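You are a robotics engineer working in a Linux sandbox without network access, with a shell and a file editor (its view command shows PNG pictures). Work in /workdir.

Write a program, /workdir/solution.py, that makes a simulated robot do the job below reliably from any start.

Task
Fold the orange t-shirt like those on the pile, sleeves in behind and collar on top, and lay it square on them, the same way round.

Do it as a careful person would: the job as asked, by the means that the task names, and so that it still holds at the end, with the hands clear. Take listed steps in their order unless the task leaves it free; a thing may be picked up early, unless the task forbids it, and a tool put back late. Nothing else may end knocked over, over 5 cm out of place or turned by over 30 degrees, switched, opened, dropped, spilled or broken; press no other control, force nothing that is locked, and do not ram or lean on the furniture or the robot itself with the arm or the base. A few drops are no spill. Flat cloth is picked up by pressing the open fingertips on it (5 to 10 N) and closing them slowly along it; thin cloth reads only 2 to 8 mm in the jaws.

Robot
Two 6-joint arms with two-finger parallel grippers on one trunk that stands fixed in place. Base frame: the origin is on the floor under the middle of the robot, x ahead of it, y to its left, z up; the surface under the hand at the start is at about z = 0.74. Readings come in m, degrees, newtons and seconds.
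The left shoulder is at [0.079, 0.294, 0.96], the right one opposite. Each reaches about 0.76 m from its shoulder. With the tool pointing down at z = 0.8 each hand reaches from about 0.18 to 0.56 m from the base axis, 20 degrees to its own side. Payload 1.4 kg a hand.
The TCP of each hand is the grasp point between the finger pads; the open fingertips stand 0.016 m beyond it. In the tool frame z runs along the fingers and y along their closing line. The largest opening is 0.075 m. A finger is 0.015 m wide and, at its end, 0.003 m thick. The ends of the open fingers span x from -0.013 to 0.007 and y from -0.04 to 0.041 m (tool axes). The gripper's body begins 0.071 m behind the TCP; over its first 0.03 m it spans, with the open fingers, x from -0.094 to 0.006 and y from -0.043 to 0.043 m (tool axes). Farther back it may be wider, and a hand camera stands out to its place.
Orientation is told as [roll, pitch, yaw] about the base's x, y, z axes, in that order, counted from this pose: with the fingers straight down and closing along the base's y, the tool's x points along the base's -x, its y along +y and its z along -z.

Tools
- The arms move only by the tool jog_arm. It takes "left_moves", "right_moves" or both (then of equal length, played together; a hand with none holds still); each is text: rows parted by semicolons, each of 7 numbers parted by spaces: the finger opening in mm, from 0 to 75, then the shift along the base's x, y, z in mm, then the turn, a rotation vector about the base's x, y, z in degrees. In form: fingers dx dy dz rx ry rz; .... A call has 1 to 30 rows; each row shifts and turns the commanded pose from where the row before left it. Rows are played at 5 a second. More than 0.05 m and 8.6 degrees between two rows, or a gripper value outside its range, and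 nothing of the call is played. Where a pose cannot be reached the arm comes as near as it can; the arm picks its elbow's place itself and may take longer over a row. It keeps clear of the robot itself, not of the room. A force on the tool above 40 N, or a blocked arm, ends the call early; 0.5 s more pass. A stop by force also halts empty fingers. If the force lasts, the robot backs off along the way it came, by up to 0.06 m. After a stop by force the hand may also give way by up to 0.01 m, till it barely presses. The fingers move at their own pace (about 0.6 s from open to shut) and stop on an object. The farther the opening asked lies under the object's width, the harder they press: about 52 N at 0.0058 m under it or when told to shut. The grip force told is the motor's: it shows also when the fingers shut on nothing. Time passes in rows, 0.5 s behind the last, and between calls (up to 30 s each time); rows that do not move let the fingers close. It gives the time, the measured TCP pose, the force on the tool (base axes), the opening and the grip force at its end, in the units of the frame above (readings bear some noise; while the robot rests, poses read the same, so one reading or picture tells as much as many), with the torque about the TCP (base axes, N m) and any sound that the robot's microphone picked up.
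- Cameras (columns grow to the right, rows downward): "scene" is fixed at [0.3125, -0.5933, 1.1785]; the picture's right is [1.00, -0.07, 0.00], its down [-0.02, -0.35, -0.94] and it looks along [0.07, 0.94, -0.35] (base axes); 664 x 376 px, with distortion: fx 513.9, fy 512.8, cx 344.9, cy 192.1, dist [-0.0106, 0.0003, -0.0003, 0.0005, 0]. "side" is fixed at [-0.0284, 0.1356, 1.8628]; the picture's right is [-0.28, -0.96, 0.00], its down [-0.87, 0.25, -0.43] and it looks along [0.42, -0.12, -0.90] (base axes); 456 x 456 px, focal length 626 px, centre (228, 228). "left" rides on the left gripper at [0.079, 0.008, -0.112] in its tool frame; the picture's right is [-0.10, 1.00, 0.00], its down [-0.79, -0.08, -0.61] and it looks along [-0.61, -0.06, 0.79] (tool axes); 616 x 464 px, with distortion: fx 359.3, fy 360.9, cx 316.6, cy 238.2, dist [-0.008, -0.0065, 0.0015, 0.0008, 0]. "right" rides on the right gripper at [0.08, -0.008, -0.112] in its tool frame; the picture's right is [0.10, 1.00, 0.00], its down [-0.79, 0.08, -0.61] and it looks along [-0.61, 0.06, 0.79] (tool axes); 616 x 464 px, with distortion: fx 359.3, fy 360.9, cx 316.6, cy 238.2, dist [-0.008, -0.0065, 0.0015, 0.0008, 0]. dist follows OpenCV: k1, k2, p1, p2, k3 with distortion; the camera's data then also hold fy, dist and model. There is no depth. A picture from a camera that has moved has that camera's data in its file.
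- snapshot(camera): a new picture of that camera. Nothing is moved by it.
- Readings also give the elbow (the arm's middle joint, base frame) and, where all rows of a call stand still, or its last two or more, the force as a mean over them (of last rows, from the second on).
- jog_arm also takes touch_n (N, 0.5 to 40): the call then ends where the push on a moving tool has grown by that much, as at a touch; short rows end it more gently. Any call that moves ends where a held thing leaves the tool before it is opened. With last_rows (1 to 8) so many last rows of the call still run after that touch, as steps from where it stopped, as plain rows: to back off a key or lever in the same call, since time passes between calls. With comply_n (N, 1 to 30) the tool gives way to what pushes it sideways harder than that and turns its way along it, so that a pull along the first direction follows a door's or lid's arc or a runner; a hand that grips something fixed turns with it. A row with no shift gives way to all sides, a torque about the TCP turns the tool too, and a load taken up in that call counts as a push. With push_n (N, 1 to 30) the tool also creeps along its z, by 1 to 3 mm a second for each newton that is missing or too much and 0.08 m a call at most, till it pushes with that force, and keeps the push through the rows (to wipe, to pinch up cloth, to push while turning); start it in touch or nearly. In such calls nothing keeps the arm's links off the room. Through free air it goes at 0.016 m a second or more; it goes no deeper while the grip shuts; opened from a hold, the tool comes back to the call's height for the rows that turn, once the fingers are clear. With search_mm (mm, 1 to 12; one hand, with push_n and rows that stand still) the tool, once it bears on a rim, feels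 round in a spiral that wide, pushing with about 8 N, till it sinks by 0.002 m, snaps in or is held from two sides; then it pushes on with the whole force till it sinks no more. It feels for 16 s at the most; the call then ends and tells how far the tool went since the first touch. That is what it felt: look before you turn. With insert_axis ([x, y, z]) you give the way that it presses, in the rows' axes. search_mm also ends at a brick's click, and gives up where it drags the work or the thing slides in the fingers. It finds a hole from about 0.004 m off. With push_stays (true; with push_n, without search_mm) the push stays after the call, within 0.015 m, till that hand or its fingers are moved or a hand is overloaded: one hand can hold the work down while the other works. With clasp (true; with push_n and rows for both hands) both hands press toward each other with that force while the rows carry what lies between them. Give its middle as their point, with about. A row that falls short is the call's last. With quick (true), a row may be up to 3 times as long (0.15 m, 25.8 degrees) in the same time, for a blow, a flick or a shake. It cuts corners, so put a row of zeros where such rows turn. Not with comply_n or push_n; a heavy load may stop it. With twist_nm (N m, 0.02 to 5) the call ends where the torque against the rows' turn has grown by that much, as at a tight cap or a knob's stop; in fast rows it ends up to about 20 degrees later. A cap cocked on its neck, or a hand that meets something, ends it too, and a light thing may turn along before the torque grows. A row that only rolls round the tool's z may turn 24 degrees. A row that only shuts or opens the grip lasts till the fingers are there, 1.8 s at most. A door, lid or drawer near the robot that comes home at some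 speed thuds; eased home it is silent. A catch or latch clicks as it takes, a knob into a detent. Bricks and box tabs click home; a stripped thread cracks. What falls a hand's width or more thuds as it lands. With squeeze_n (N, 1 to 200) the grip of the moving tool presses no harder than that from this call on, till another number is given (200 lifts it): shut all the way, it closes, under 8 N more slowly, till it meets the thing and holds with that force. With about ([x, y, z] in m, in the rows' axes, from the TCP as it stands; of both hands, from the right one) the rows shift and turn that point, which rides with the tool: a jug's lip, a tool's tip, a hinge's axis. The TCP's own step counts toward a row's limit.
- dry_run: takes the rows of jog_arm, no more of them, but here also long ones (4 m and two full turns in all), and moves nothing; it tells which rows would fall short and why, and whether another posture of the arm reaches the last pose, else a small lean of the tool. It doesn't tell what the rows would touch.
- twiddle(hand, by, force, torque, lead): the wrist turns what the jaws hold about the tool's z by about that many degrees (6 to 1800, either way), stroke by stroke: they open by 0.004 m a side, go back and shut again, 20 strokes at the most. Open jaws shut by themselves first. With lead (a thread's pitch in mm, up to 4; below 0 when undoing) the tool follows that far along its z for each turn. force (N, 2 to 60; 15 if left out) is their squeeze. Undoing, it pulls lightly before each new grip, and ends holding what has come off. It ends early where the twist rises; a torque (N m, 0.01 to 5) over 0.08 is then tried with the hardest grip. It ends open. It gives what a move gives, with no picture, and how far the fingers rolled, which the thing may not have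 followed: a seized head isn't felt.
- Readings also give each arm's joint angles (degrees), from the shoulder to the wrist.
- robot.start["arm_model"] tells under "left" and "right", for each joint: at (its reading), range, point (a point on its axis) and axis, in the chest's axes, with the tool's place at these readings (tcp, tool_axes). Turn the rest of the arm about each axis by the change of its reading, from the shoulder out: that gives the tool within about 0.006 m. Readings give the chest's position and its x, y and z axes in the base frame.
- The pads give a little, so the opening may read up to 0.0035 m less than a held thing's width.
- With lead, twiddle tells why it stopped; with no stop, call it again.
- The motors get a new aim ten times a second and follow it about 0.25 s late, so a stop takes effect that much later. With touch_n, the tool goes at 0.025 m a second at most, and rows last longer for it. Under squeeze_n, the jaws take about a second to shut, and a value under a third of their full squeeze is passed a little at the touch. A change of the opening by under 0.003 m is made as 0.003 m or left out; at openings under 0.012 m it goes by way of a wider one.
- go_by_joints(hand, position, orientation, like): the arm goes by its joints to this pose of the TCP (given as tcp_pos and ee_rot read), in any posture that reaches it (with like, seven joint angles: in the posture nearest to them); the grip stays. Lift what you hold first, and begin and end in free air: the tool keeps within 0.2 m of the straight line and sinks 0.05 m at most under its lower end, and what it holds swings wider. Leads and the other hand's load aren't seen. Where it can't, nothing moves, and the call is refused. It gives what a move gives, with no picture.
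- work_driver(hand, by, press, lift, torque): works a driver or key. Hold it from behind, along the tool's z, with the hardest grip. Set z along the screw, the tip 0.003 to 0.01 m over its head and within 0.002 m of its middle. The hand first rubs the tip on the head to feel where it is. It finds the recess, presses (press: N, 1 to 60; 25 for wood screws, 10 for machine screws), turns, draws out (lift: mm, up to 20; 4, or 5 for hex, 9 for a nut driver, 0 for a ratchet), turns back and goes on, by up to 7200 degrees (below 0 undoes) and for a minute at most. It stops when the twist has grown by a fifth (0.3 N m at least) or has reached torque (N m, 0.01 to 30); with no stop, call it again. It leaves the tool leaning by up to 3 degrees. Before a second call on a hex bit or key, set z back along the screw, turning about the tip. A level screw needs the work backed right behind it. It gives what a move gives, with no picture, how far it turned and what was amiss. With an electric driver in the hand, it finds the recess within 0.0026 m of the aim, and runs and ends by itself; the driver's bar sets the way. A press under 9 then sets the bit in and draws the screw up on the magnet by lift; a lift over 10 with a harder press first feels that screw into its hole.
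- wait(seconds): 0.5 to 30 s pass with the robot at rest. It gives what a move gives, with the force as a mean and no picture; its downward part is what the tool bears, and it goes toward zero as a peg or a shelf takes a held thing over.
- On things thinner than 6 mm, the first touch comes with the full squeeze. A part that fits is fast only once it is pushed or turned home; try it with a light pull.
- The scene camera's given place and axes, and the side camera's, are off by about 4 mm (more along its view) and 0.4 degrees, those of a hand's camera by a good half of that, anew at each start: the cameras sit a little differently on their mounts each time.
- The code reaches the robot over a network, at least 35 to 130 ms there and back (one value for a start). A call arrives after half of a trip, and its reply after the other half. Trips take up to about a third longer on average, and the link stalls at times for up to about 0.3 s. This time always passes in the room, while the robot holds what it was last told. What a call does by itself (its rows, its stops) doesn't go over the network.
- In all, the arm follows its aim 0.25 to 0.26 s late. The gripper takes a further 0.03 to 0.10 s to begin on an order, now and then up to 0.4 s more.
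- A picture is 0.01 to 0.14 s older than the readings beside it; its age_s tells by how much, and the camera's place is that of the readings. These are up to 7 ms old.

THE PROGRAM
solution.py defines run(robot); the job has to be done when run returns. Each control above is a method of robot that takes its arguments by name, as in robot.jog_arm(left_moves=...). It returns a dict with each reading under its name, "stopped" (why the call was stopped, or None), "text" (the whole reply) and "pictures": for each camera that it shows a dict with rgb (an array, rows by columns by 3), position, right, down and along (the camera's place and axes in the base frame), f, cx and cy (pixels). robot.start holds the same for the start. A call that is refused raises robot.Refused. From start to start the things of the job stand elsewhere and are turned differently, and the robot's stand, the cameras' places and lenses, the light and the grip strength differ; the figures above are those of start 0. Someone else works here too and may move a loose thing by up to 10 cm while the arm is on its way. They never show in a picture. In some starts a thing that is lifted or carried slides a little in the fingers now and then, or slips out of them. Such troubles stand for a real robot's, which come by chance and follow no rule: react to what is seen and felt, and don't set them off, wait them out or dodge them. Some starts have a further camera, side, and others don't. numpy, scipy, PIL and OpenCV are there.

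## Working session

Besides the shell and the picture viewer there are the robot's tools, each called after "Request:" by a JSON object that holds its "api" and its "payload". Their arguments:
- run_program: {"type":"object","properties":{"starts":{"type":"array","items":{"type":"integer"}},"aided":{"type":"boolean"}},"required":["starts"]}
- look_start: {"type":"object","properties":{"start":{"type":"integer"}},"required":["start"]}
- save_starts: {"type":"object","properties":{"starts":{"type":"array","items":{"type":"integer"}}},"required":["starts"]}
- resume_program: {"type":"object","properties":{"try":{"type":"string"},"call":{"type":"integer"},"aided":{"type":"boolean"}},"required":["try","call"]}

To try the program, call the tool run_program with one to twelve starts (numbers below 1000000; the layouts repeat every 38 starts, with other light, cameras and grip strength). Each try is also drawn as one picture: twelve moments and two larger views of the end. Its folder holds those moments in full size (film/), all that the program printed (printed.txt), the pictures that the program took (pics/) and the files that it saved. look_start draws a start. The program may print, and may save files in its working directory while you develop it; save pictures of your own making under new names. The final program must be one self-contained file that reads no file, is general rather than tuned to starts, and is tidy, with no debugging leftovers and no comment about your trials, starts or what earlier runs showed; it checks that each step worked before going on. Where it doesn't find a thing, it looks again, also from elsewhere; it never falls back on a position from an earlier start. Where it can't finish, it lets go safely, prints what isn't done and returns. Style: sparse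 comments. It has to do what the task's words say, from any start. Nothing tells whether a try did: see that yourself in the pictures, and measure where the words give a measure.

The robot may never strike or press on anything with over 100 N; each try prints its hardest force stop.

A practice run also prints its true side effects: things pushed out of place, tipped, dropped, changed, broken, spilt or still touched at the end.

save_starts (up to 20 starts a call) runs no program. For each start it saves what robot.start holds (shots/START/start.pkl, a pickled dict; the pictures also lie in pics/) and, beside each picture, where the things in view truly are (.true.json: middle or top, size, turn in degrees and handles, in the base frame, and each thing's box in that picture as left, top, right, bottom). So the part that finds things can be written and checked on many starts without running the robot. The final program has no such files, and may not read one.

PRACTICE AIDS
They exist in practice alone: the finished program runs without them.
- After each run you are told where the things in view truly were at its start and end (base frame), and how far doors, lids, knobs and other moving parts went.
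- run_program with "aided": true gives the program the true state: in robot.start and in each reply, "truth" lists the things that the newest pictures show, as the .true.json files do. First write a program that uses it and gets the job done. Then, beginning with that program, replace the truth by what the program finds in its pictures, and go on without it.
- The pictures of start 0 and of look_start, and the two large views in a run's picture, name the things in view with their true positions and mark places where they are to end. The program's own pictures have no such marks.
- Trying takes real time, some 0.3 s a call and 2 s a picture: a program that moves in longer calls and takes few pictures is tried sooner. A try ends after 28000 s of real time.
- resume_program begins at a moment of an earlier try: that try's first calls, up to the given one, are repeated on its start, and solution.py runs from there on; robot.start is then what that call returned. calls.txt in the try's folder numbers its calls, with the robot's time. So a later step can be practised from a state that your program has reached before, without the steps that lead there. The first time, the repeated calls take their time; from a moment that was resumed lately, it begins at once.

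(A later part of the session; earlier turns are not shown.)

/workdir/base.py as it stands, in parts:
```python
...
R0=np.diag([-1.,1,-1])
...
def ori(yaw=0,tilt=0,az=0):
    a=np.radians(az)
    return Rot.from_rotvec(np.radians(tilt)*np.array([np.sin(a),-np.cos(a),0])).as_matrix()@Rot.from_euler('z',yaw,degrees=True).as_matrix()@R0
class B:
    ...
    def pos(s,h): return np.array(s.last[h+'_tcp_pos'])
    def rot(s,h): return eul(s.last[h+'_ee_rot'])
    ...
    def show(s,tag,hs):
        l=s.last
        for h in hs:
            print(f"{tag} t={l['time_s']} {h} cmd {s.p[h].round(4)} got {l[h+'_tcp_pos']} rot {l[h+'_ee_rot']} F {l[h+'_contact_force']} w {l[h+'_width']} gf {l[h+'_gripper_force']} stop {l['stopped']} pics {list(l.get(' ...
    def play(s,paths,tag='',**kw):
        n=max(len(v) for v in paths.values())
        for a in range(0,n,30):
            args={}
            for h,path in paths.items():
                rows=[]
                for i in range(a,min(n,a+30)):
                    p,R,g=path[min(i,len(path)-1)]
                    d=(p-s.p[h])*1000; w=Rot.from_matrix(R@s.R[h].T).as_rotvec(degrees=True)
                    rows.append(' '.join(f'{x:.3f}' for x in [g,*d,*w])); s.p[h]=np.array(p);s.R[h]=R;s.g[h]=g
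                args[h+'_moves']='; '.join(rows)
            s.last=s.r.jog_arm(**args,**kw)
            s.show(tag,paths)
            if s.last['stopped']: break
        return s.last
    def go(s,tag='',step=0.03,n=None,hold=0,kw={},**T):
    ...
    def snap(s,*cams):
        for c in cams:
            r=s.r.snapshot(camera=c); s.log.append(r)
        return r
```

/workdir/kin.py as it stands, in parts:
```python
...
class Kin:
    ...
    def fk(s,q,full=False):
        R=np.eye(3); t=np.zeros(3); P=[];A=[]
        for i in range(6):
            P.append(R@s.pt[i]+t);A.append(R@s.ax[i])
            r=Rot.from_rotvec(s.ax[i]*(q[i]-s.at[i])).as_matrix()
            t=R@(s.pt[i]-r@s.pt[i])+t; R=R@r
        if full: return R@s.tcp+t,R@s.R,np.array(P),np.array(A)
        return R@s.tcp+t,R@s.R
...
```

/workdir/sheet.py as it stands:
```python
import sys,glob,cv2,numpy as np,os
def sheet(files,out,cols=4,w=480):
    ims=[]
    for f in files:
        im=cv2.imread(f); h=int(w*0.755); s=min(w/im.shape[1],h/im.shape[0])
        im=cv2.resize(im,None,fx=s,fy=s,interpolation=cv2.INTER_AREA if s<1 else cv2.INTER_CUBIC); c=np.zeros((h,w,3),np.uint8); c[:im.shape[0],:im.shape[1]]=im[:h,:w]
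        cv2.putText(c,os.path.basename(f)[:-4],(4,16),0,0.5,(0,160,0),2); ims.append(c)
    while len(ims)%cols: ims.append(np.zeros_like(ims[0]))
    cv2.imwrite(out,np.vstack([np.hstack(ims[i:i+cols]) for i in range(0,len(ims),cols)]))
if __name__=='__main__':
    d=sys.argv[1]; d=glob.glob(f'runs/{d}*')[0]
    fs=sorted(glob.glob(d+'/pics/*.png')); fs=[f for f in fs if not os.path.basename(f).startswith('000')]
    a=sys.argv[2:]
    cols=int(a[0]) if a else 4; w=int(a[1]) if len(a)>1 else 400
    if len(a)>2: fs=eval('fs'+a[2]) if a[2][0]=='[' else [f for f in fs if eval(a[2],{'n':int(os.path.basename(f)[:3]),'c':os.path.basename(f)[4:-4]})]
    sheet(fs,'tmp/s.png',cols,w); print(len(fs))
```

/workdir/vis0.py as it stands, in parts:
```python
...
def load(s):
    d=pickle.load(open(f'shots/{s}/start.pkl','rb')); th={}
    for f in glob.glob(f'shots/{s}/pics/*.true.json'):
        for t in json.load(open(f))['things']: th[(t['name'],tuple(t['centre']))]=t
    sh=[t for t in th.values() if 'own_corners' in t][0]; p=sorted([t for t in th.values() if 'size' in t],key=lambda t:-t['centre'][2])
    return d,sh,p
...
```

View /workdir/tmp/t.png

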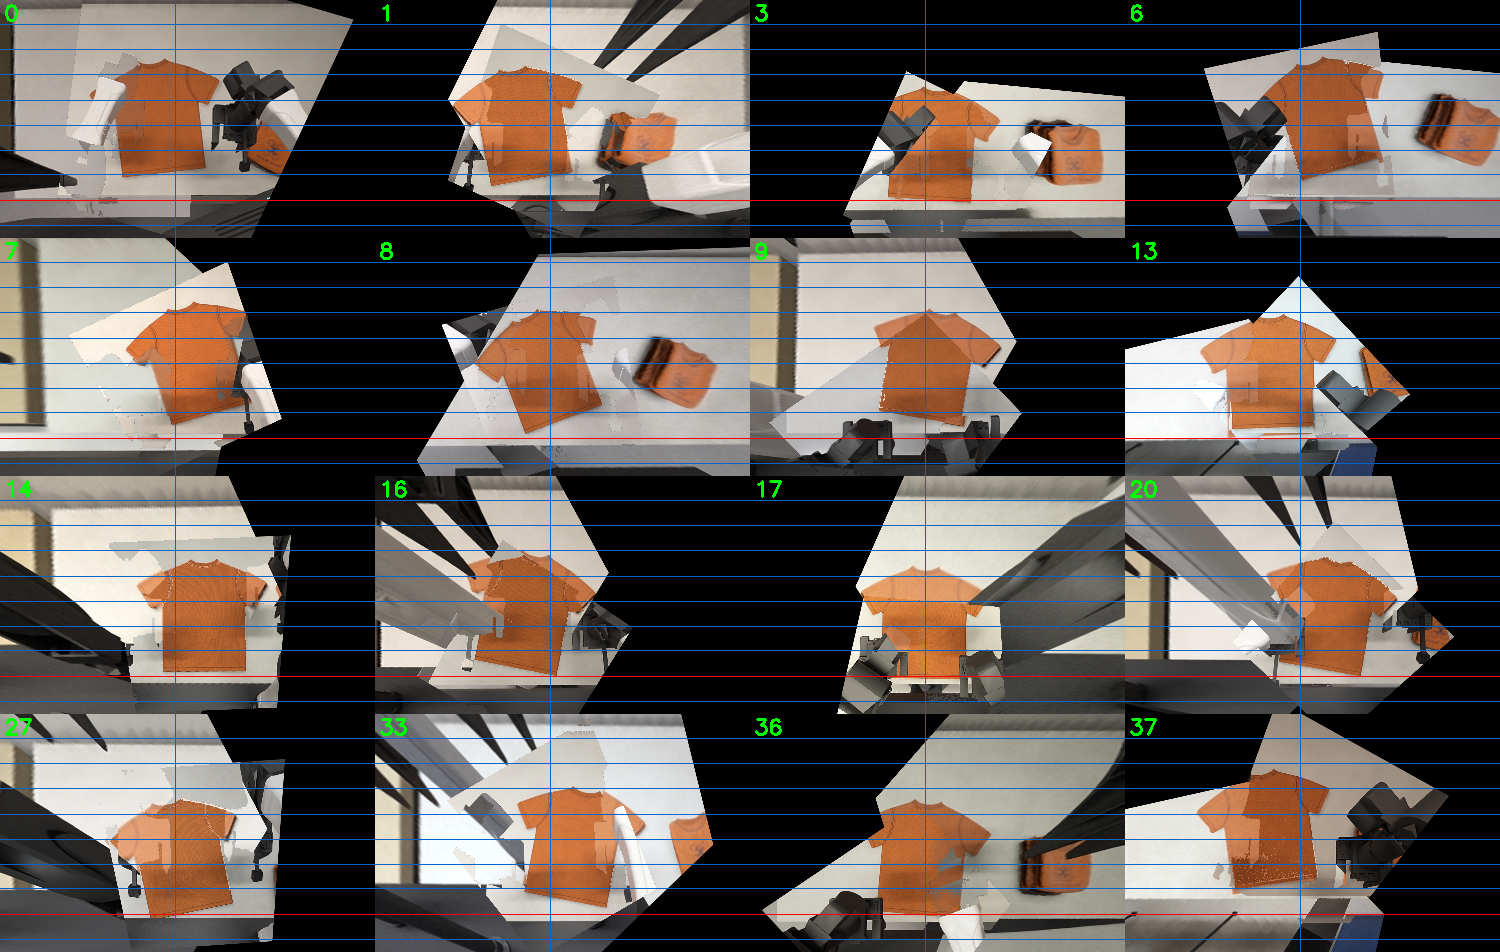

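```bash
cd /workdir; cat >> base.py <<'E'
Z=0.74
def shirt(r):
    return [t for t in r['truth'] if 'own_corners' in t][0]
def frame(t):
    c=np.array(t['own_corners']); o=(c[0]+c[1])/2; u=np.array(t['neck'])-o; u[2]=0;u/=np.linalg.norm(u); o[2]=Z
    return o,u,np.array([-u[1],u[0],0])
UP=np.array([0,0,1.])
TIP=np.array([-0.003,0,0.016])
def tcp(tip,R): return np.array(tip)-R@TIP
def tip(b,h): return b.pos(h)+b.rot(h)@TIP
def tilted(yaw,pitch=0,roll=0):
    return Rot.from_euler('xyz',[roll,-pitch,yaw],degrees=True).as_matrix()@R0
def truth(b,cam='side'):
    r=b.snap(cam)
    for t in r['truth']:
        if 'size' not in t or 'own_corners' in t: print('  TRUTH',t)
    return r
E
cat > e2.py <<'E'
def pinch(b,h,edge,out,R,w=0.034,press=0.02):
    c=edge+out*(0.004-w/2)
    b.go('above',hold=2,step=0.04,**{h:(tcp(c+UP*0.03,R),R,w*1000)})
    e=c-tip(b,h); e[2]=0; c=c+e
    b.go('down',step=0.01,hold=2,**{h:(tcp(c-UP*press,R),)})
    b.snap(h)
    c=c-out*w/2*0.6
    b.go('close',n=8,hold=2,**{h:(tcp(c-UP*press,R),None,0)})
    b.snap(h)
    return c
def arc(b,h,p0,p1,hgt,R1,zend=0.012):
    R=b.R[h]; w=Rot.from_matrix(R1@R.T).as_rotvec(); n=int(max(10,np.linalg.norm(p1-p0)/0.012))
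    path=[(tcp(p0,R),R,0)]
    for s in np.arange(1,n+1)/n:
        Rs=Rot.from_rotvec(w*s).as_matrix()@R
        p=p0+(p1-p0)*(1-np.cos(np.pi*s))/2+UP*(hgt*np.sin(np.pi*s)+zend*s)
        path.append((tcp(p,Rs),Rs,0))
    b.play({h:path+[path[-1]]*2},'arc')
def run(robot):
    b=B(robot)
    o,u,v=frame(shirt(robot.start)); yaw=np.degrees(np.arctan2(u[1],u[0]))
    b.go('park',step=0.045,left=([0.25,0.4,0.92],ori(0)),right=([0.45,-0.28,0.85],tilted(yaw,20)))
    h='right'; sg=-1
    out=-0.535*u+0.845*sg*v
    c=pinch(b,h,o+0.32*u+sg*0.247*v,out,tilted(yaw+sg*32,20))
    d=(c-o)@v*sg-0.09
    arc(b,h,c,c-sg*v*(2*d-0.01),0.7*d,tilted(yaw,35,sg*15))
    b.snap(h,'scene')
    b.go('open',n=3,hold=2,**{h:(None,None,40)})
    b.go('up',**{h:(b.p[h]+UP*0.06-sg*v*0.02,)})
    b.snap(h,'scene')
    c=pinch(b,h,o+0.02*u+sg*0.1665*v,sg*v,tilted(yaw))
    d=(c-o)@v*sg-0.09
    arc(b,h,c,c-sg*v*(2*d-0.01),0.7*d,tilted(yaw,0,sg*20))
    b.snap(h,'scene')
    b.go('open',n=3,hold=2,**{h:(None,None,40)})
    b.go('up',**{h:(b.p[h]+UP*0.06-sg*v*0.02,)})
    b.snap(h)
    b.go('park',step=0.045,right=([0.25,-0.35,0.92],ori(0)))
    b.snap('scene');truth(b)
E
cat base.py e2.py > solution.py
```

```text
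(no output)
```

Request:
{"api": "run_program", "payload": {"starts": [12], "aided": true}}

```text
start 12: the program ran to its end; ended at 35 s after 27 calls; force stops 0; side effects: none; picture: runs/006_start12/film.png
truly, at the start (base frame, m): orange t-shirt middle [0.483, -0.022, 0.742], its own corners (two of the hem, then the upper outer ends) [[0.258, -0.197, 0.742], [0.245, 0.135, 0.742], [0.588, 0.235, 0.743], [0.606, -0.269, 0.741]], the middle of its top edge [0.686, -0.014, 0.742], 100% lying open; folded orange t-shirt middle [0.491, -0.496, 0.771], turned -88.0 degrees; folded orange t-shirt middle [0.501, -0.49, 0.75], turned -90.0 degrees
truly, at the end (base frame, m): orange t-shirt middle [0.485, -0.004, 0.745], its own corners (two of the hem, then the upper outer ends) [[0.294, -0.195, 0.742], [0.25, 0.129, 0.742], [0.593, 0.227, 0.742], [0.593, -0.048, 0.757]], the middle of its top edge [0.686, -0.024, 0.742], 84% lying open; folded orange t-shirt middle [0.491, -0.496, 0.771], turned -88.0 degrees; folded orange t-shirt middle [0.501, -0.49, 0.75], turned -90.0 degrees
0.0 stop None pics []
park t=2.2 right cmd [ 0.45 -0.28  0.85] got [0.4519, -0.275, 0.8572] rot [0.6, -20.2, 1.9] F [1.9, 1.3, 2.3] w 0.075 gf 0.1 stop None pics []
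above t=4.0 right cmd [ 0.5802 -0.2499  0.784 ] got [0.5803, -0.2503, 0.7902] rot [0.9, -20.2, -29.5] F [-7.7, -2.1, -0.5] w 0.0343 gf 0.1 stop None pics []
down t=6.3 right cmd [ 0.58   -0.2498  0.734 ] got [0.5873, -0.2495, 0.7578] rot [1.4, -20.9, -29.9] F [-4.1, -0.1, 4.8] w 0.0343 gf 0.0 stop None pics []
close t=9.1 right cmd [ 0.5851 -0.241   0.734 ] got [0.595, -0.2441, 0.7576] rot [1.4, -22.2, -30.0] F [-9.4, -3.4, 5.7] w 0.0033 gf 10.6 stop None pics []
arc t=12.8 right cmd [0.5705 0.0229 0.7629] got [0.5762, -0.0605, 0.8559] rot [-6.1, -30.4, -11.4] F [-4.0, -2.8, 0.8] w 0.0032 gf 11.1 stop None pics []
open t=15.6 right cmd [0.5705 0.0229 0.7629] got [0.575, -0.0627, 0.8556] rot [-6.6, -30.2, -11.4] F [-0.5, -0.7, -0.3] w 0.04 gf 0.0 stop None pics []
up t=16.4 right cmd [0.5697 0.0429 0.8229] got [0.575, -0.0627, 0.8557] rot [-6.6, -30.2, -11.4] F [-2.2, -0.7, -0.4] w 0.04 gf 0.1 stop None pics []
above t=19.8 right cmd [ 0.2745 -0.1837  0.786 ] got [0.2794, -0.2901, 0.8163] rot [-0.3, 7.6, -8.2] F [3.3, 0.9, -1.3] w 0.034 gf 0.1 stop None pics []
down t=23.2 right cmd [ 0.2717 -0.077   0.736 ] got [0.273, -0.1893, 0.7712] rot [-0.2, 6.9, -7.9] F [-3.4, -1.9, 0.6] w 0.034 gf 0.1 stop None pics []
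close t=26.0 right cmd [ 0.2713 -0.0668  0.736 ] got [0.2737, -0.1779, 0.7707] rot [-0.1, 6.7, -8.1] F [-3.7, -2.5, 0.9] w 0.0 gf 38.8 stop None pics []
arc t=29.4 right cmd [ 0.2757 -0.1781  0.767 ] got [0.2736, -0.2815, 0.7928] rot [-19.0, 4.5, -9.8] F [-0.2, 0.6, -3.0] w 0.0 gf 39.1 stop None pics []
open t=31.5 right cmd [ 0.2757 -0.1781  0.767 ] got [0.275, -0.2816, 0.7945] rot [-18.9, 4.1, -9.8] F [-0.8, 0.4, -2.6] w 0.04 gf 0.0 stop None pics []
up t=32.7 right cmd [ 0.2749 -0.1581  0.827 ] got [0.281, -0.266, 0.8505] rot [-18.9, 3.1, -9.4] F [-0.2, -0.8, -2.0] w 0.04 gf 0.0 stop None pics []
park t=34.5 right cmd [ 0.25 -0.35  0.92] got [0.2575, -0.4595, 0.9497] rot [-2.5, 4.8, -13.0] F [-3.9, 1.0, -0.8] w 0.04 gf 0.1 stop None pics []
  TRUTH {'name': 'orange t-shirt', 'centre': [0.485, -0.004, 0.745], 'corners': [[0.25, 0.129, 0.742], [0.294, -0.195, 0.742], [0.704, -0.077, 0.742], [0.583, 0.234, 0.743]], 'top_z': 0.766, 'own_corners': [[0.294, -0.195, 0.742], [0.25, 0.129, 0.742], [0.593, 0.227, 0.742], [0.593, -0.048, 0.757]], 'lies_open': 0.84, 'neck': [0.686, -0.024, 0.742]}
```

```bash
cd /workdir; python3 sheet.py $(ls runs | tail -1) 5 390
```

```text
13
```

View /workdir/tmp/s.png

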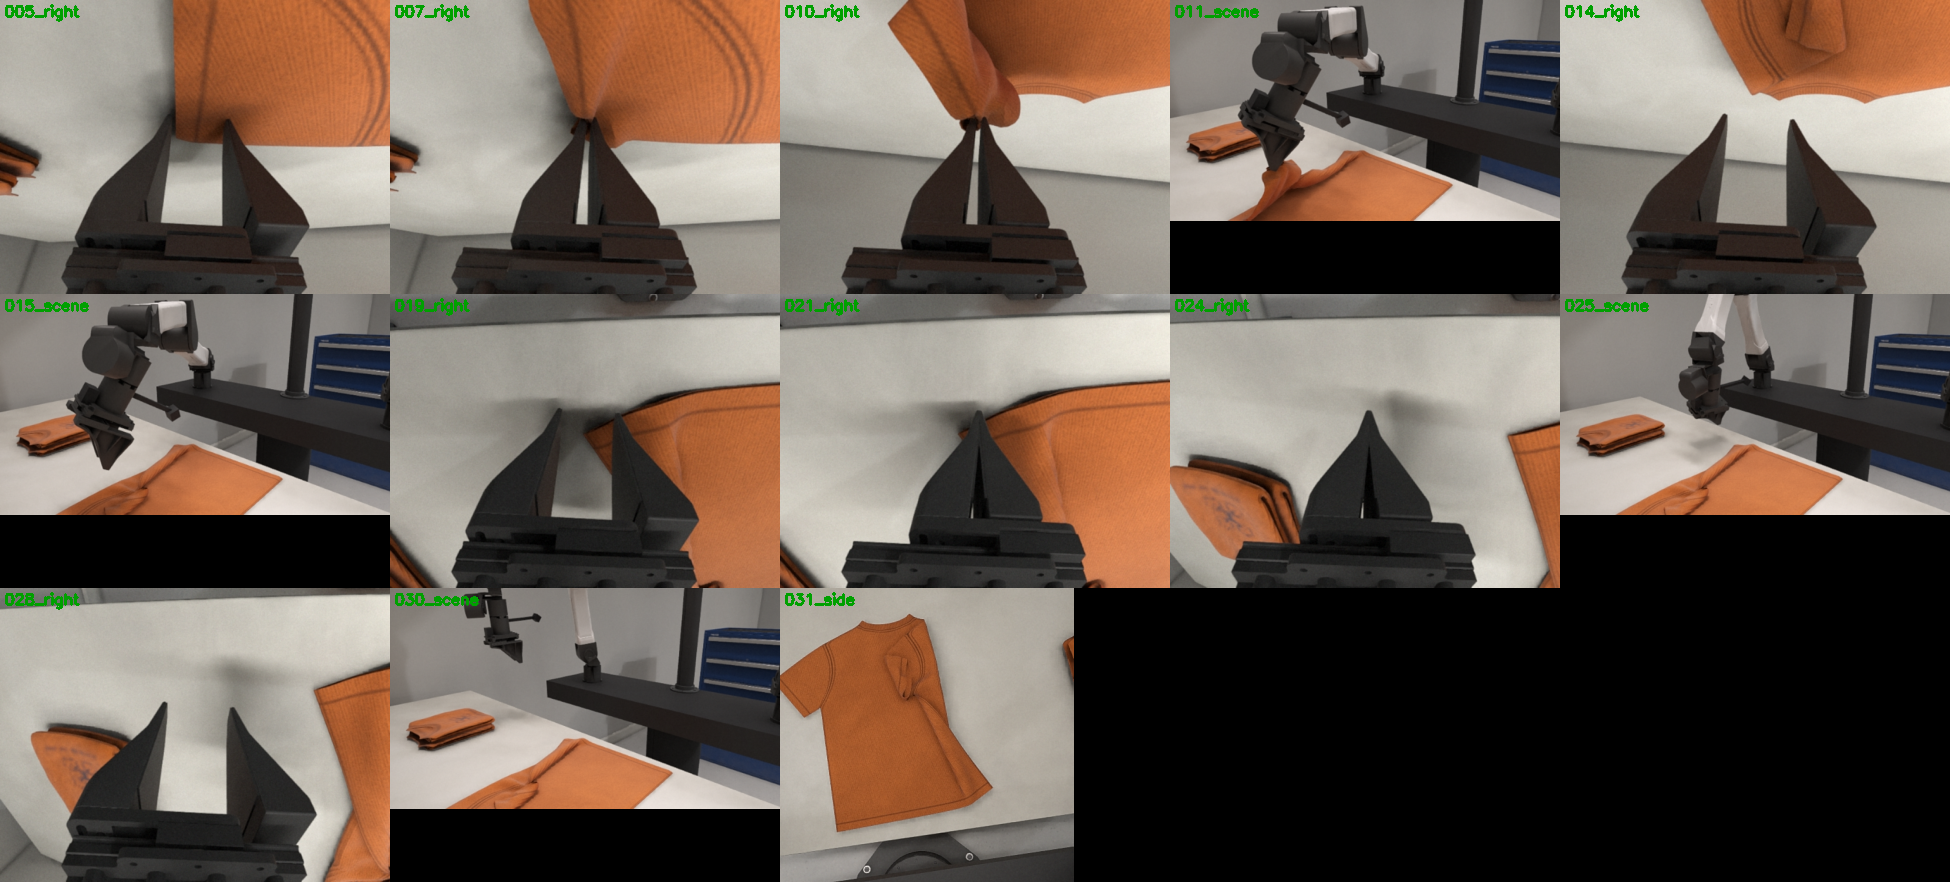

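```bash
cd /workdir; cat > e3.py <<'E'
def run(robot):
    b=B(robot)
    def dry(h,p,R):
        d=(np.array(p)-b.p[h])*1000; w=Rot.from_matrix(R@b.R[h].T).as_rotvec(degrees=True)
        r=robot.dry_run(**{h+'_moves':' '.join(f'{x:.3f}' for x in [75,*d,*w])})
        print(np.round(p,3),{k:v for k,v in r.items() if k not in('text',)} if not hasattr(b,'x') else '',r['text']); b.x=1
    for r in (0.45,0.47,0.49,0.51): dry('right',[0.06+r,-0.3,0.76],tilted(0))
    for r in (0.59,0.61,0.63): dry('right',[0.06+r,-0.3,0.76],tilted(0,30))
    for x in (0.24,0.22,0.2,0.18,0.16): dry('right',[x,-0.15,0.76],tilted(0))
    for x in (0.22,0.2,0.18,0.16): dry('right',[x,-0.15,0.85],tilted(0))
    for y in (0.0,0.05,0.1): dry('right',[0.33,y,0.95],tilted(0))
    b.go('far',step=0.045,right=([0.62,-0.3,0.85],tilted(0)))
    print(b.last['text']); print([k for k in b.last])
    b.go('back',step=0.045,right=([0.52,-0.3,0.85],tilted(0)))
    print(b.last['text'])
E
cat base.py e3.py > solution.py; cat runs/006*/calls.txt | head -12
```

```text
1 2.2 s jog_arm
2 4.0 s jog_arm
3 6.3 s jog_arm
4 6.4 s snapshot
5 9.1 s jog_arm
6 9.2 s snapshot
7 12.8 s jog_arm
8 12.9 s snapshot
9 13.1 s snapshot
10 15.6 s jog_arm
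11 16.4 s jog_arm
12 16.6 s snapshot
```

Request:
{"api": "run_program", "payload": {"starts": [12], "aided": true}}

```text
start 12: the program ran to its end; ended at 6 s after 21 calls; force stops 0; side effects: none; picture: runs/007_start12/film.png
truly, at the start (base frame, m): orange t-shirt middle [0.483, -0.022, 0.742], its own corners (two of the hem, then the upper outer ends) [[0.258, -0.197, 0.742], [0.245, 0.135, 0.742], [0.588, 0.235, 0.743], [0.606, -0.269, 0.741]], the middle of its top edge [0.686, -0.014, 0.742], 100% lying open; folded orange t-shirt middle [0.491, -0.496, 0.771], turned -88.0 degrees; folded orange t-shirt middle [0.501, -0.49, 0.75], turned -90.0 degrees
truly, at the end (base frame, m): orange t-shirt middle [0.483, -0.022, 0.742], its own corners (two of the hem, then the upper outer ends) [[0.258, -0.197, 0.742], [0.245, 0.135, 0.742], [0.588, 0.235, 0.743], [0.606, -0.269, 0.741]], the middle of its top edge [0.686, -0.014, 0.742], 100% lying open; folded orange t-shirt middle [0.491, -0.496, 0.771], turned -88.0 degrees; folded orange t-shirt middle [0.501, -0.49, 0.75], turned -90.0 degrees
and 0.0 degrees; no clear posture reaches the last pose from here)
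far t=4.4 right cmd [ 0.62 -0.3   0.85] got [0.5253, -0.2712, 0.8998] rot [0.7, -2.8, -0.3] F [-6.8, 0.1, -0.8] w 0.075 gf 0.0 stop None pics []
time_s: 4.4
left_tcp_pos: [0.3112, 0.1149, 0.9518]
left_ee_rot: [-0.7, 0.1, -0.6]
left_contact_force: [-0.9, -0.6, 0.4]
left_ft_torque: [-0.02, -0.04, 0.03]
left_width: 0.075
left_gripper_force: 0.0
left_joint angles: [31.8, 16.6, 0.0, 91.9, 71.1, 89.3, 31.2]
left_elbow: [0.1409, 0.2499, 1.213]
right_tcp_pos: [0.5253, -0.2712, 0.8998]
right_ee_rot: [0.7, -2.8, -0.3]
right_contact_force: [-6.8, 0.1, -0.8]
right_ft_torque: [0.04, -0.05, -0.06]
right_width: 0.075
right_gripper_force: 0.0
right_joint angles: [3.0, 61.8, 0.0, 28.9, 86.5, 89.5, 3.3]
right_elbow: [0.312, -0.2871, 1.0852]
right hand out of reach, approached as far as the arm can: row 6 (row 6: joint 4 at its end (1 is at the shoulder); short by 0.031 m and 0.0 degrees)
right joints allow a turn about the tool's z of: [120.0, -120.0]
chest position: [-0.0001, 0.0, 0.9601]
chest axes: [[1.0, 0.0, 0.0], [0.0, 1.0, 0.0], [0.0, 0.0, 1.0]]
['stopped', 'text', 'time_s', 'left_tcp_pos', 'left_ee_rot', 'left_contact_force', 'left_ft_torque', 'left_width', 'left_gripper_force', 'left_joint angles', 'left_elbow', 'right_tcp_pos', 'right_ee_rot', 'right_contact_force', 'right_ft_torque', 'right_width', 'right_gripper_force', 'right_joint angles', 'right_elbow', 'right hand out of reach, approached as far as the arm can', "right joints allow a turn about the tool's z of", 'chest position', 'chest axes', 'truth', 'pictures']
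back t=5.7 right cmd [ 0.52 -0.3   0.85] got [0.4144, -0.2766, 0.8924] rot [0.4, 1.9, -0.1] F [4.1, 0.4, 0.7] w 0.075 gf 0.0 stop None pics []
time_s: 5.7
left_tcp_pos: [0.3111, 0.1149, 0.9518]
left_ee_rot: [-0.7, 0.1, -0.6]
left_contact_force: [0.6, 0.3, 0.0]
left_ft_torque: [0.0, 0.0, -0.04]
left_width: 0.075
left_gripper_force: 0.1
left_joint angles: [31.8, 16.6, 0.0, 91.9, 71.1, 89.3, 31.2]
left_elbow: [0.1409, 0.2499, 1.213]
right_tcp_pos: [0.4144, -0.2766, 0.8924]
right_ee_rot: [0.4, 1.9, -0.1]
right_contact_force: [4.1, 0.4, 0.7]
right_ft_torque: [0.07, 0.0, -0.01]
right_width: 0.075
right_gripper_force: 0.0
right_joint angles: [3.2, 32.1, 0.0, 83.7, 66.1, 89.5, 3.3]
right_elbow: [0.2197, -0.291, 1.184]
right joints allow a turn about the tool's z of: [120.0, -120.0]
chest position: [-0.0002, 0.0, 0.9601]
chest axes: [[1.0, 0.0, 0.0001], [0.0, 1.0, 0.0], [-0.0001, 0.0, 1.0]]
```

```bash
cd /workdir; cat runs/007*/printed.txt | grep -v '^left_\|^chest'
```

```text
[ 0.51 -0.3   0.76] {'stopped': None, 'every row is in reach': '', 'truth': [{'name': 'orange t-shirt', 'centre': [0.483, -0.022, 0.742], 'corners': [[0.245, 0.135, 0.742], [0.258, -0.197, 0.742], [0.606, -0.269, 0.741], [0.588, 0.235, 0.743]], 'top_z': 0.748, 'own_corners': [[0.258, -0.197, 0.742], [0.245, 0.135, 0.742], [0.588, 0.235, 0.743], [0.606, -0.269, 0.741]], 'lies_open': 1.0, 'neck': [0.686, -0.014, 0.742]}, {'name': 'folded orange t-shirt', 'centre': [0.491, -0.496, 0.771], 'size': [0.189, 0.229, 0.021], 'yaw': -88.0, 'tilt': 0, 'foot_top_z': [0.761, 0.782]}, {'name': 'folded orange t-shirt', 'centre': [0.501, -0.49, 0.75], 'size': [0.189, 0.229, 0.021], 'yaw': -90.0, 'tilt': 0, 'foot_top_z': [0.738, 0.762]}], 'pictures': {}} every row is in reach
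[ 0.53 -0.3   0.76]  every row is in reach
[ 0.55 -0.3   0.76]  every row is in reach
[ 0.57 -0.3   0.76]  right hand would fall short: row 1 (row 1: the arm can't take that pose from this posture; short by 0.028 m and 0.0 degrees; no clear posture reaches the last pose from here; it does with the tool turned by [11.0, -11.0, 0.0] degrees about the base axes)
[ 0.65 -0.3   0.76]  every row is in reach
[ 0.67 -0.3   0.76]  every row is in reach
[ 0.69 -0.3   0.76]  right hand would fall short: row 1 (row 1: the arm is stretched; short by 0.023 m and 2.0 degrees; no clear posture reaches the last pose from here; it does with the tool turned by [0.0, -15.0, 0.0] degrees about the base axes)
[ 0.24 -0.15  0.76]  every row is in reach
[ 0.22 -0.15  0.76]  every row is in reach
[ 0.2  -0.15  0.76]  every row is in reach
[ 0.18 -0.15  0.76]  every row is in reach
[ 0.16 -0.15  0.76]  right hand would fall short: row 1 (row 1: the arm would meet the robot's body; short by 0.019 m and 0.0 degrees; no clear posture reaches the last pose from here; it does with the tool turned by [0.0, 30.0, 0.0] degrees about the base axes)
[ 0.22 -0.15  0.85]  every row is in reach
[ 0.2  -0.15  0.85]  every row is in reach
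[ 0.18 -0.15  0.85]  every row is in reach
[ 0.16 -0.15  0.85]  right hand would fall short: row 1 (row 1: the arm would meet the robot's body; short by 0.015 m and 0.0 degrees; no clear posture reaches the last pose from here)
[0.33 0.   0.95]  right hand would fall short: row 1 (row 1: the arm would meet the other arm; short by 0.034 m and 0.0 degrees; no clear posture reaches the last pose from here; it does with the tool turned by [11.0, 11.0, 0.0] degrees about the base axes)
[0.33 0.05 0.95]  right hand would fall short: row 1 (row 1: the arm would meet the other arm; short by 0.085 m and 0.0 degrees; no clear posture reaches the last pose from here; it does with the tool turned by [21.0, 21.0, 0.0] degrees about the base axes)
[0.33 0.1  0.95]  right hand would fall short: row 1 (row 1: the arm would meet the other arm; short by 0.136 m and 0.0 degrees; no clear posture reaches the last pose from here)
far t=4.4 right cmd [ 0.62 -0.3   0.85] got [0.5253, -0.2712, 0.8998] rot [0.7, -2.8, -0.3] F [-6.8, 0.1, -0.8] w 0.075 gf 0.0 stop None pics []
time_s: 4.4
right_tcp_pos: [0.5253, -0.2712, 0.8998]
right_ee_rot: [0.7, -2.8, -0.3]
right_contact_force: [-6.8, 0.1, -0.8]
right_ft_torque: [0.04, -0.05, -0.06]
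right_width: 0.075
right_gripper_force: 0.0
right_joint angles: [3.0, 61.8, 0.0, 28.9, 86.5, 89.5, 3.3]
right_elbow: [0.312, -0.2871, 1.0852]
right hand out of reach, approached as far as the arm can: row 6 (row 6: joint 4 at its end (1 is at the shoulder); short by 0.031 m and 0.0 degrees)
right joints allow a turn about the tool's z of: [120.0, -120.0]
['stopped', 'text', 'time_s', 'left_tcp_pos', 'left_ee_rot', 'left_contact_force', 'left_ft_torque', 'left_width', 'left_gripper_force', 'left_joint angles', 'left_elbow', 'right_tcp_pos', 'right_ee_rot', 'right_contact_force', 'right_ft_torque', 'right_width', 'right_gripper_force', 'right_joint angles', 'right_elbow', 'right hand out of reach, approached as far as the arm can', "right joints allow a turn about the tool's z of", 'chest position', 'chest axes', 'truth', 'pictures']
back t=5.7 right cmd [ 0.52 -0.3   0.85] got [0.4144, -0.2766, 0.8924] rot [0.4, 1.9, -0.1] F [4.1, 0.4, 0.7] w 0.075 gf 0.0 stop None pics []
time_s: 5.7
right_tcp_pos: [0.4144, -0.2766, 0.8924]
right_ee_rot: [0.4, 1.9, -0.1]
right_contact_force: [4.1, 0.4, 0.7]
right_ft_torque: [0.07, 0.0, -0.01]
right_width: 0.075
right_gripper_force: 0.0
right_joint angles: [3.2, 32.1, 0.0, 83.7, 66.1, 89.5, 3.3]
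right_elbow: [0.2197, -0.291, 1.184]
right joints allow a turn about the tool's z of: [120.0, -120.0]
```

```bash
cd /workdir; cat >> base.py <<'E'
def unit(v): v=np.asarray(v,float); return v/np.linalg.norm(v)
class Reach:
    def __init__(s,m,chest):
        pt=np.array(m['point'])+chest; ax=np.array(m['axis']); R=np.array(m['tool_axes']).T
        w=pt[6]+ax[6]*((pt[5]-pt[6])@ax[6])
        s.base=pt[0][:2]; s.sh=np.array([np.linalg.norm(pt[1][:2]-s.base),pt[1][2]])
        s.l=[np.linalg.norm(pt[3]-pt[1]),np.linalg.norm(pt[4]-pt[3]),np.linalg.norm(w-pt[4])]
        p=np.array(m['tcp'])+chest; s.off=R.T@(w-p)
        at=np.array(m['at'])[[1,3,4]]; s.zero=at-s.raw(p,R)[0][:3]
        s.rng=np.array(m['range'])[[1,3,4,5,6]]; s.rng[3]-=90
    def raw(s,p,R):
        w=p+R@s.off; rad=unit(np.r_[w[:2]-s.base,0]); n=np.cross([0,0,1.],rad); z=R[:,2]
        d=unit(z-n*(z@n)); e=w-s.l[2]*d
        x=np.array([(e[:2]-s.base)@rad[:2],e[2]])-s.sh; D=np.linalg.norm(x); a,b=s.l[:2]
        c=np.arccos(np.clip((a*a+D*D-b*b)/(2*a*D),-1,1)); el=np.arccos(np.clip((D*D-a*a-b*b)/(2*a*b),-1,1))
        q2=np.arctan2(x[0],x[1])-c; q4=np.arctan2(d@rad,d[2])%(2*np.pi)-q2-el
        a5=np.cross(d,n); y0=np.cross(a5,z); y0*=np.sign(y0@n)
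        q6=np.arctan2(np.cross(y0,R[:,1])@z,y0@R[:,1])
        return np.degrees([q2,el,q4,np.arcsin(z@n),q6]),a+b-D
    def joints(s,p,R):
        q,spare=s.raw(np.asarray(p,float),R); q[:3]+=s.zero; return q,spare
    def slack(s,p,R):
        q,spare=s.joints(p,R)
        return min((q-s.rng[:,0]).min(),(s.rng[:,1]-q).min(),(spare-0.012)*1000)
def turn(axis,deg): return Rot.from_rotvec(unit(axis)*np.radians(deg)).as_matrix()
def reachers(robot):
    return {h:Reach(robot.start['arm_model'][h],np.array(robot.start['chest position'])) for h in('left','right')}
def lean(k,t,R,axis=None,need=5):
    if axis is None:
        r=np.r_[t[:2]-k.base,0]; axis=np.cross(r,UP)
    for a in range(0,70):
        Q=turn(axis,a)@R
        if k.slack(tcp(t,Q),Q)>need: return Q
    print('UNREACHABLE',t); return R
E
cat > t1.py <<'E'
from base import *
from kin import Kin
d=pickle.load(open('shots/0/start.pkl','rb'))
for h in('left','right'):
    k=Kin(d['arm_model'][h],np.array(d['chest position'])); r=Reach(d['arm_model'][h],np.array(d['chest position']))
    for i in range(4):
        q=k.at+np.random.uniform(-0.6,0.6,6); p,R=k.fk(q); print(np.degrees(q).round(1),r.joints(p,R)[0].round(1),r.slack(p,R))
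E
python3 t1.py
python3 - <<'E'
s=open('/workdir/base.py').read()
s=s.replace("            if s.last['stopped']: break\n","            bad=[k+str(v) for k,v in s.last.items() if 'out of reach' in k]\n            if bad: print(bad); raise RuntimeError(bad)\n            if s.last['stopped']: break\n")
s=s.replace(""" stop {l['stopped']} pics {list(l.get('pictures',{}))}\")""",""" {l['stopped'] or ''}\")""")
open('/workdir/base.py','w').write(s)
E
cat > e4.py <<'E'
def pinch(b,G,w=0.034,press=0.02,snap=True):
    C={h:e+out*(0.004-w/2) for h,(e,out,R) in G.items()}
    b.go('above',hold=2,step=0.04,**{h:(tcp(C[h]+UP*0.03,G[h][2]),G[h][2],w*1000) for h in G})
    for h in G:
        e=C[h]-tip(b,h); e[2]=0; C[h]=C[h]+e
    b.go('down',step=0.012,hold=1,**{h:(tcp(C[h]-UP*press,G[h][2]),) for h in G})
    if snap: b.snap(*G)
    P={}
    for h,(e,out,R) in G.items():
        P[h]=[(tcp(C[h]-out*w*0.3*s-UP*press,R),R,g) for s,g in zip([.2,.4,.6,.8,1,1,1],[29,24,19,14,0,0,0])]
        C[h]=C[h]-out*w*0.3
    b.play(P,'close')
    if snap: b.snap(*G)
    return C
def arc(b,k,h,p0,p1,hgt,R1,n,zend=0.012):
    R=b.R[h]; w=Rot.from_matrix(R1@R.T).as_rotvec()
    path=[(tcp(p0,R),R,0)]
    for s in np.arange(1,n+1)/n:
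        Rs=Rot.from_rotvec(w*s).as_matrix()@R
        p=p0+(p1-p0)*(1-np.cos(np.pi*s))/2+UP*(hgt*np.sin(np.pi*s)+zend*s)
        Rs=lean(k,p,Rs)
        path.append((tcp(p,Rs),Rs,0))
    return path+[path[-1]]*2
def side(b,K,o,u,v,sg):
    yaw=np.degrees(np.arctan2(u[1],u[0]))
    h,g=('right','left') if sg<0 else ('left','right')
    out=-0.535*u+0.845*sg*v; R=tilted(yaw+sg*32)
    e1=o+0.315*u+sg*0.244*v; e2=o+0.015*u+sg*0.1665*v
    G={h:(e1,out,lean(K[h],e1,R,-R[:,1],8)),g:(e2,out,lean(K[g],e2,turn(-R[:,1],15)@R,-R[:,1],8))}
    b.go('pre',step=0.045,**{h:(tcp(e1+UP*0.06,G[h][2]),lean(K[h],e1+UP*0.06,G[h][2]))})
    C=pinch(b,G)
    P={}
    for x in G:
        d=(C[x]-o)@v*sg-0.09
        P[x]=arc(b,K[x],x,C[x],C[x]-sg*v*(2*d-0.01),0.7*d,tilted(yaw,10,sg*(20 if x==g else 0)),24)
    b.play(P,'arc')
    b.snap(h,g,'scene')
    b.go('open',n=2,hold=1,**{x:(None,None,40) for x in G})
    b.go('up',**{x:(b.p[x]+UP*0.05+np.r_[K[x].base-b.p[x][:2],0]*(0.12 if x==h else 0),) for x in G})
    b.snap(h,g)
    b.go('park',step=0.045,left=([0.28,0.33,0.92],ori(0)),right=([0.28,-0.33,0.92],ori(0)))
    b.snap('scene');truth(b)
def run(robot):
    b=B(robot); K=reachers(robot)
    o,u,v=frame(shirt(robot.start))
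    side(b,K,o,u,v,-1)
    side(b,K,o,u,v,1)
E
cat base.py e4.py > solution.py
```

```text
[ 13.9  29.   62.9  63.9  81.1 -14.3] [29.  62.9 63.9 -8.9 14.3] 24.083839449571485
[18.5 33.7 84.2 37.  62.2 28.8] [ 33.7  84.2  37.  -27.8 -28.8] 51.0236908298208
[-2.3 32.6 62.5 94.3 86.5 42.9] [ 32.6  62.5  94.3  -3.5 -42.9] -6.300171209737584
[-4.2 12.7 60.2 53.7 63.6 26. ] [ 12.6  60.2  53.7 -26.4 -26. ] 29.822870445408945
[ 39.2  -8.6 108.   72.7  65.4  63.3] [ -8.6 108.   72.7  24.6  63.3] 15.294374974161869
[ 14.5 -14.8  93.4 102.2  96.1  34.3] [-14.8  93.4 102.2  -6.1  34.3] -14.177876169024685
[ -1.8  -3.7  87.1  97.2 108.4  -3.8] [ -3.7  87.1  97.2 -18.4  -3.8] -9.246278092886953
[ 54.8  19.4  90.6 102.2  76.6  42.1] [ 19.4  90.6 102.2  13.4  42.1] -14.235158872539074
```

Request:
{"api": "run_program", "payload": {"starts": [17], "aided": true}}

```text
start 17: the program crashed; ended at 5 s after 3 calls; force stops 0; side effects: none; picture: runs/008_start17/film.png
truly, at the start (base frame, m): orange t-shirt middle [0.425, 0.001, 0.742], its own corners (two of the hem, then the upper outer ends) [[0.191, -0.162, 0.742], [0.197, 0.171, 0.742], [0.544, 0.251, 0.743], [0.536, -0.253, 0.743]], the middle of its top edge [0.628, -0.003, 0.742], 100% lying open; folded orange t-shirt middle [0.493, -0.475, 0.771], turned -63.0 degrees; folded orange t-shirt middle [0.499, -0.47, 0.75], turned -66.0 degrees
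truly, at the end (base frame, m): orange t-shirt middle [0.425, 0.001, 0.742], its own corners (two of the hem, then the upper outer ends) [[0.191, -0.162, 0.742], [0.197, 0.171, 0.742], [0.544, 0.251, 0.743], [0.536, -0.253, 0.743]], the middle of its top edge [0.628, -0.003, 0.742], 100% lying open; folded orange t-shirt middle [0.499, -0.47, 0.75], turned -66.0 degrees; folded orange t-shirt middle [0.493, -0.475, 0.771], turned -63.0 degrees
pre t=2.0 right cmd [ 0.5022 -0.2433  0.816 ] got [0.4976, -0.2405, 0.82] rot [0.4, 0.0, -31.4] F [-6.1, -0.8, -1.5] w 0.075 gf 0.0 
above t=4.5 right cmd [ 0.5094 -0.2324  0.786 ] got [0.5049, -0.2355, 0.7933] rot [0.1, 0.4, -32.9] F [-8.0, -0.6, -0.1] w 0.0339 gf 0.1 
above t=4.5 left cmd [ 0.2074 -0.1475  0.7847] got [0.2036, -0.1413, 0.7896] rot [-0.5, -14.1, -32.2] F [-2.1, 5.6, 0.6] w 0.0342 gf 0.1 
down t=5.3 right cmd [ 0.5139 -0.2294  0.736 ] got [0.5058, -0.2343, 0.7842] rot [0.1, 0.4, -33.0] F [-5.9, -1.3, 0.9] w 0.0339 gf 0.0 
down t=5.3 left cmd [ 0.2113 -0.1539  0.7347] got [0.2043, -0.1426, 0.7866] rot [-0.6, -14.2, -32.2] F [-2.7, 6.9, 0.2] w 0.0342 gf 0.1 
["left hand out of reach, approached as far as the arm canrow 1 (row 1: the arm would meet the robot's body; short by 0.005 m and 0.0 degrees)"]
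Traceback (most recent call last):
  File "solution.py", line 147, in run
    side(b,K,o,u,v,-1)
    ~~~~^^^^^^^^^^^^^^
  File "solution.py", line 132, in side
    C=pinch(b,G)
  File "solution.py", line 107, in pinch
    b.go('down',step=0.012,hold=1,**{h:(tcp(C[h]-UP*press,G[h][2]),) for h in G})
    ~~~~^^^^^^^^^^^^^^^^^^^^^^^^^^^^^^^^^^^^^^^^^^^^^^^^^^^^^^^^^^^^^^^^^^^^^^^^^
  File "solution.py", line 46, in go
    return s.play(paths,tag,**kw)
           ~~~~~~^^^^^^^^^^^^^^^^
  File "solution.py", line 34, in play
    if bad: print(bad); raise RuntimeError(bad)
                        ^^^^^^^^^^^^^^^^^^^^^^^
RuntimeError: ["left hand out of reach, approached as far as the arm canrow 1 (row 1: the arm would meet the robot's body; short by 0.005 m and 0.0 degrees)"]
```

```bash
cd /workdir; python3 sheet.py $(ls runs | tail -1) 6 330
```

```text
Traceback (most recent call last):
  File "/workdir/sheet.py", line 16, in <module>
    sheet(fs,'tmp/s.png',cols,w); print(len(fs))
    ~~~~~^^^^^^^^^^^^^^^^^^^^^^^
  File "/workdir/sheet.py", line 9, in sheet
    cv2.imwrite(out,np.vstack([np.hstack(ims[i:i+cols]) for i in range(0,len(ims),cols)]))
                    ~~~~~~~~~^^^^^^^^^^^^^^^^^^^^^^^^^^^^^^^^^^^^^^^^^^^^^^^^^^^^^^^^^^^^
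    return _nx.concatenate(arrs, 0, dtype=dtype, casting=casting)
           ~~~~~~~~~~~~~~~^^^^^^^^^^^^^^^^^^^^^^^^^^^^^^^^^^^^^^^
ValueError: need at least one array to concatenate
```

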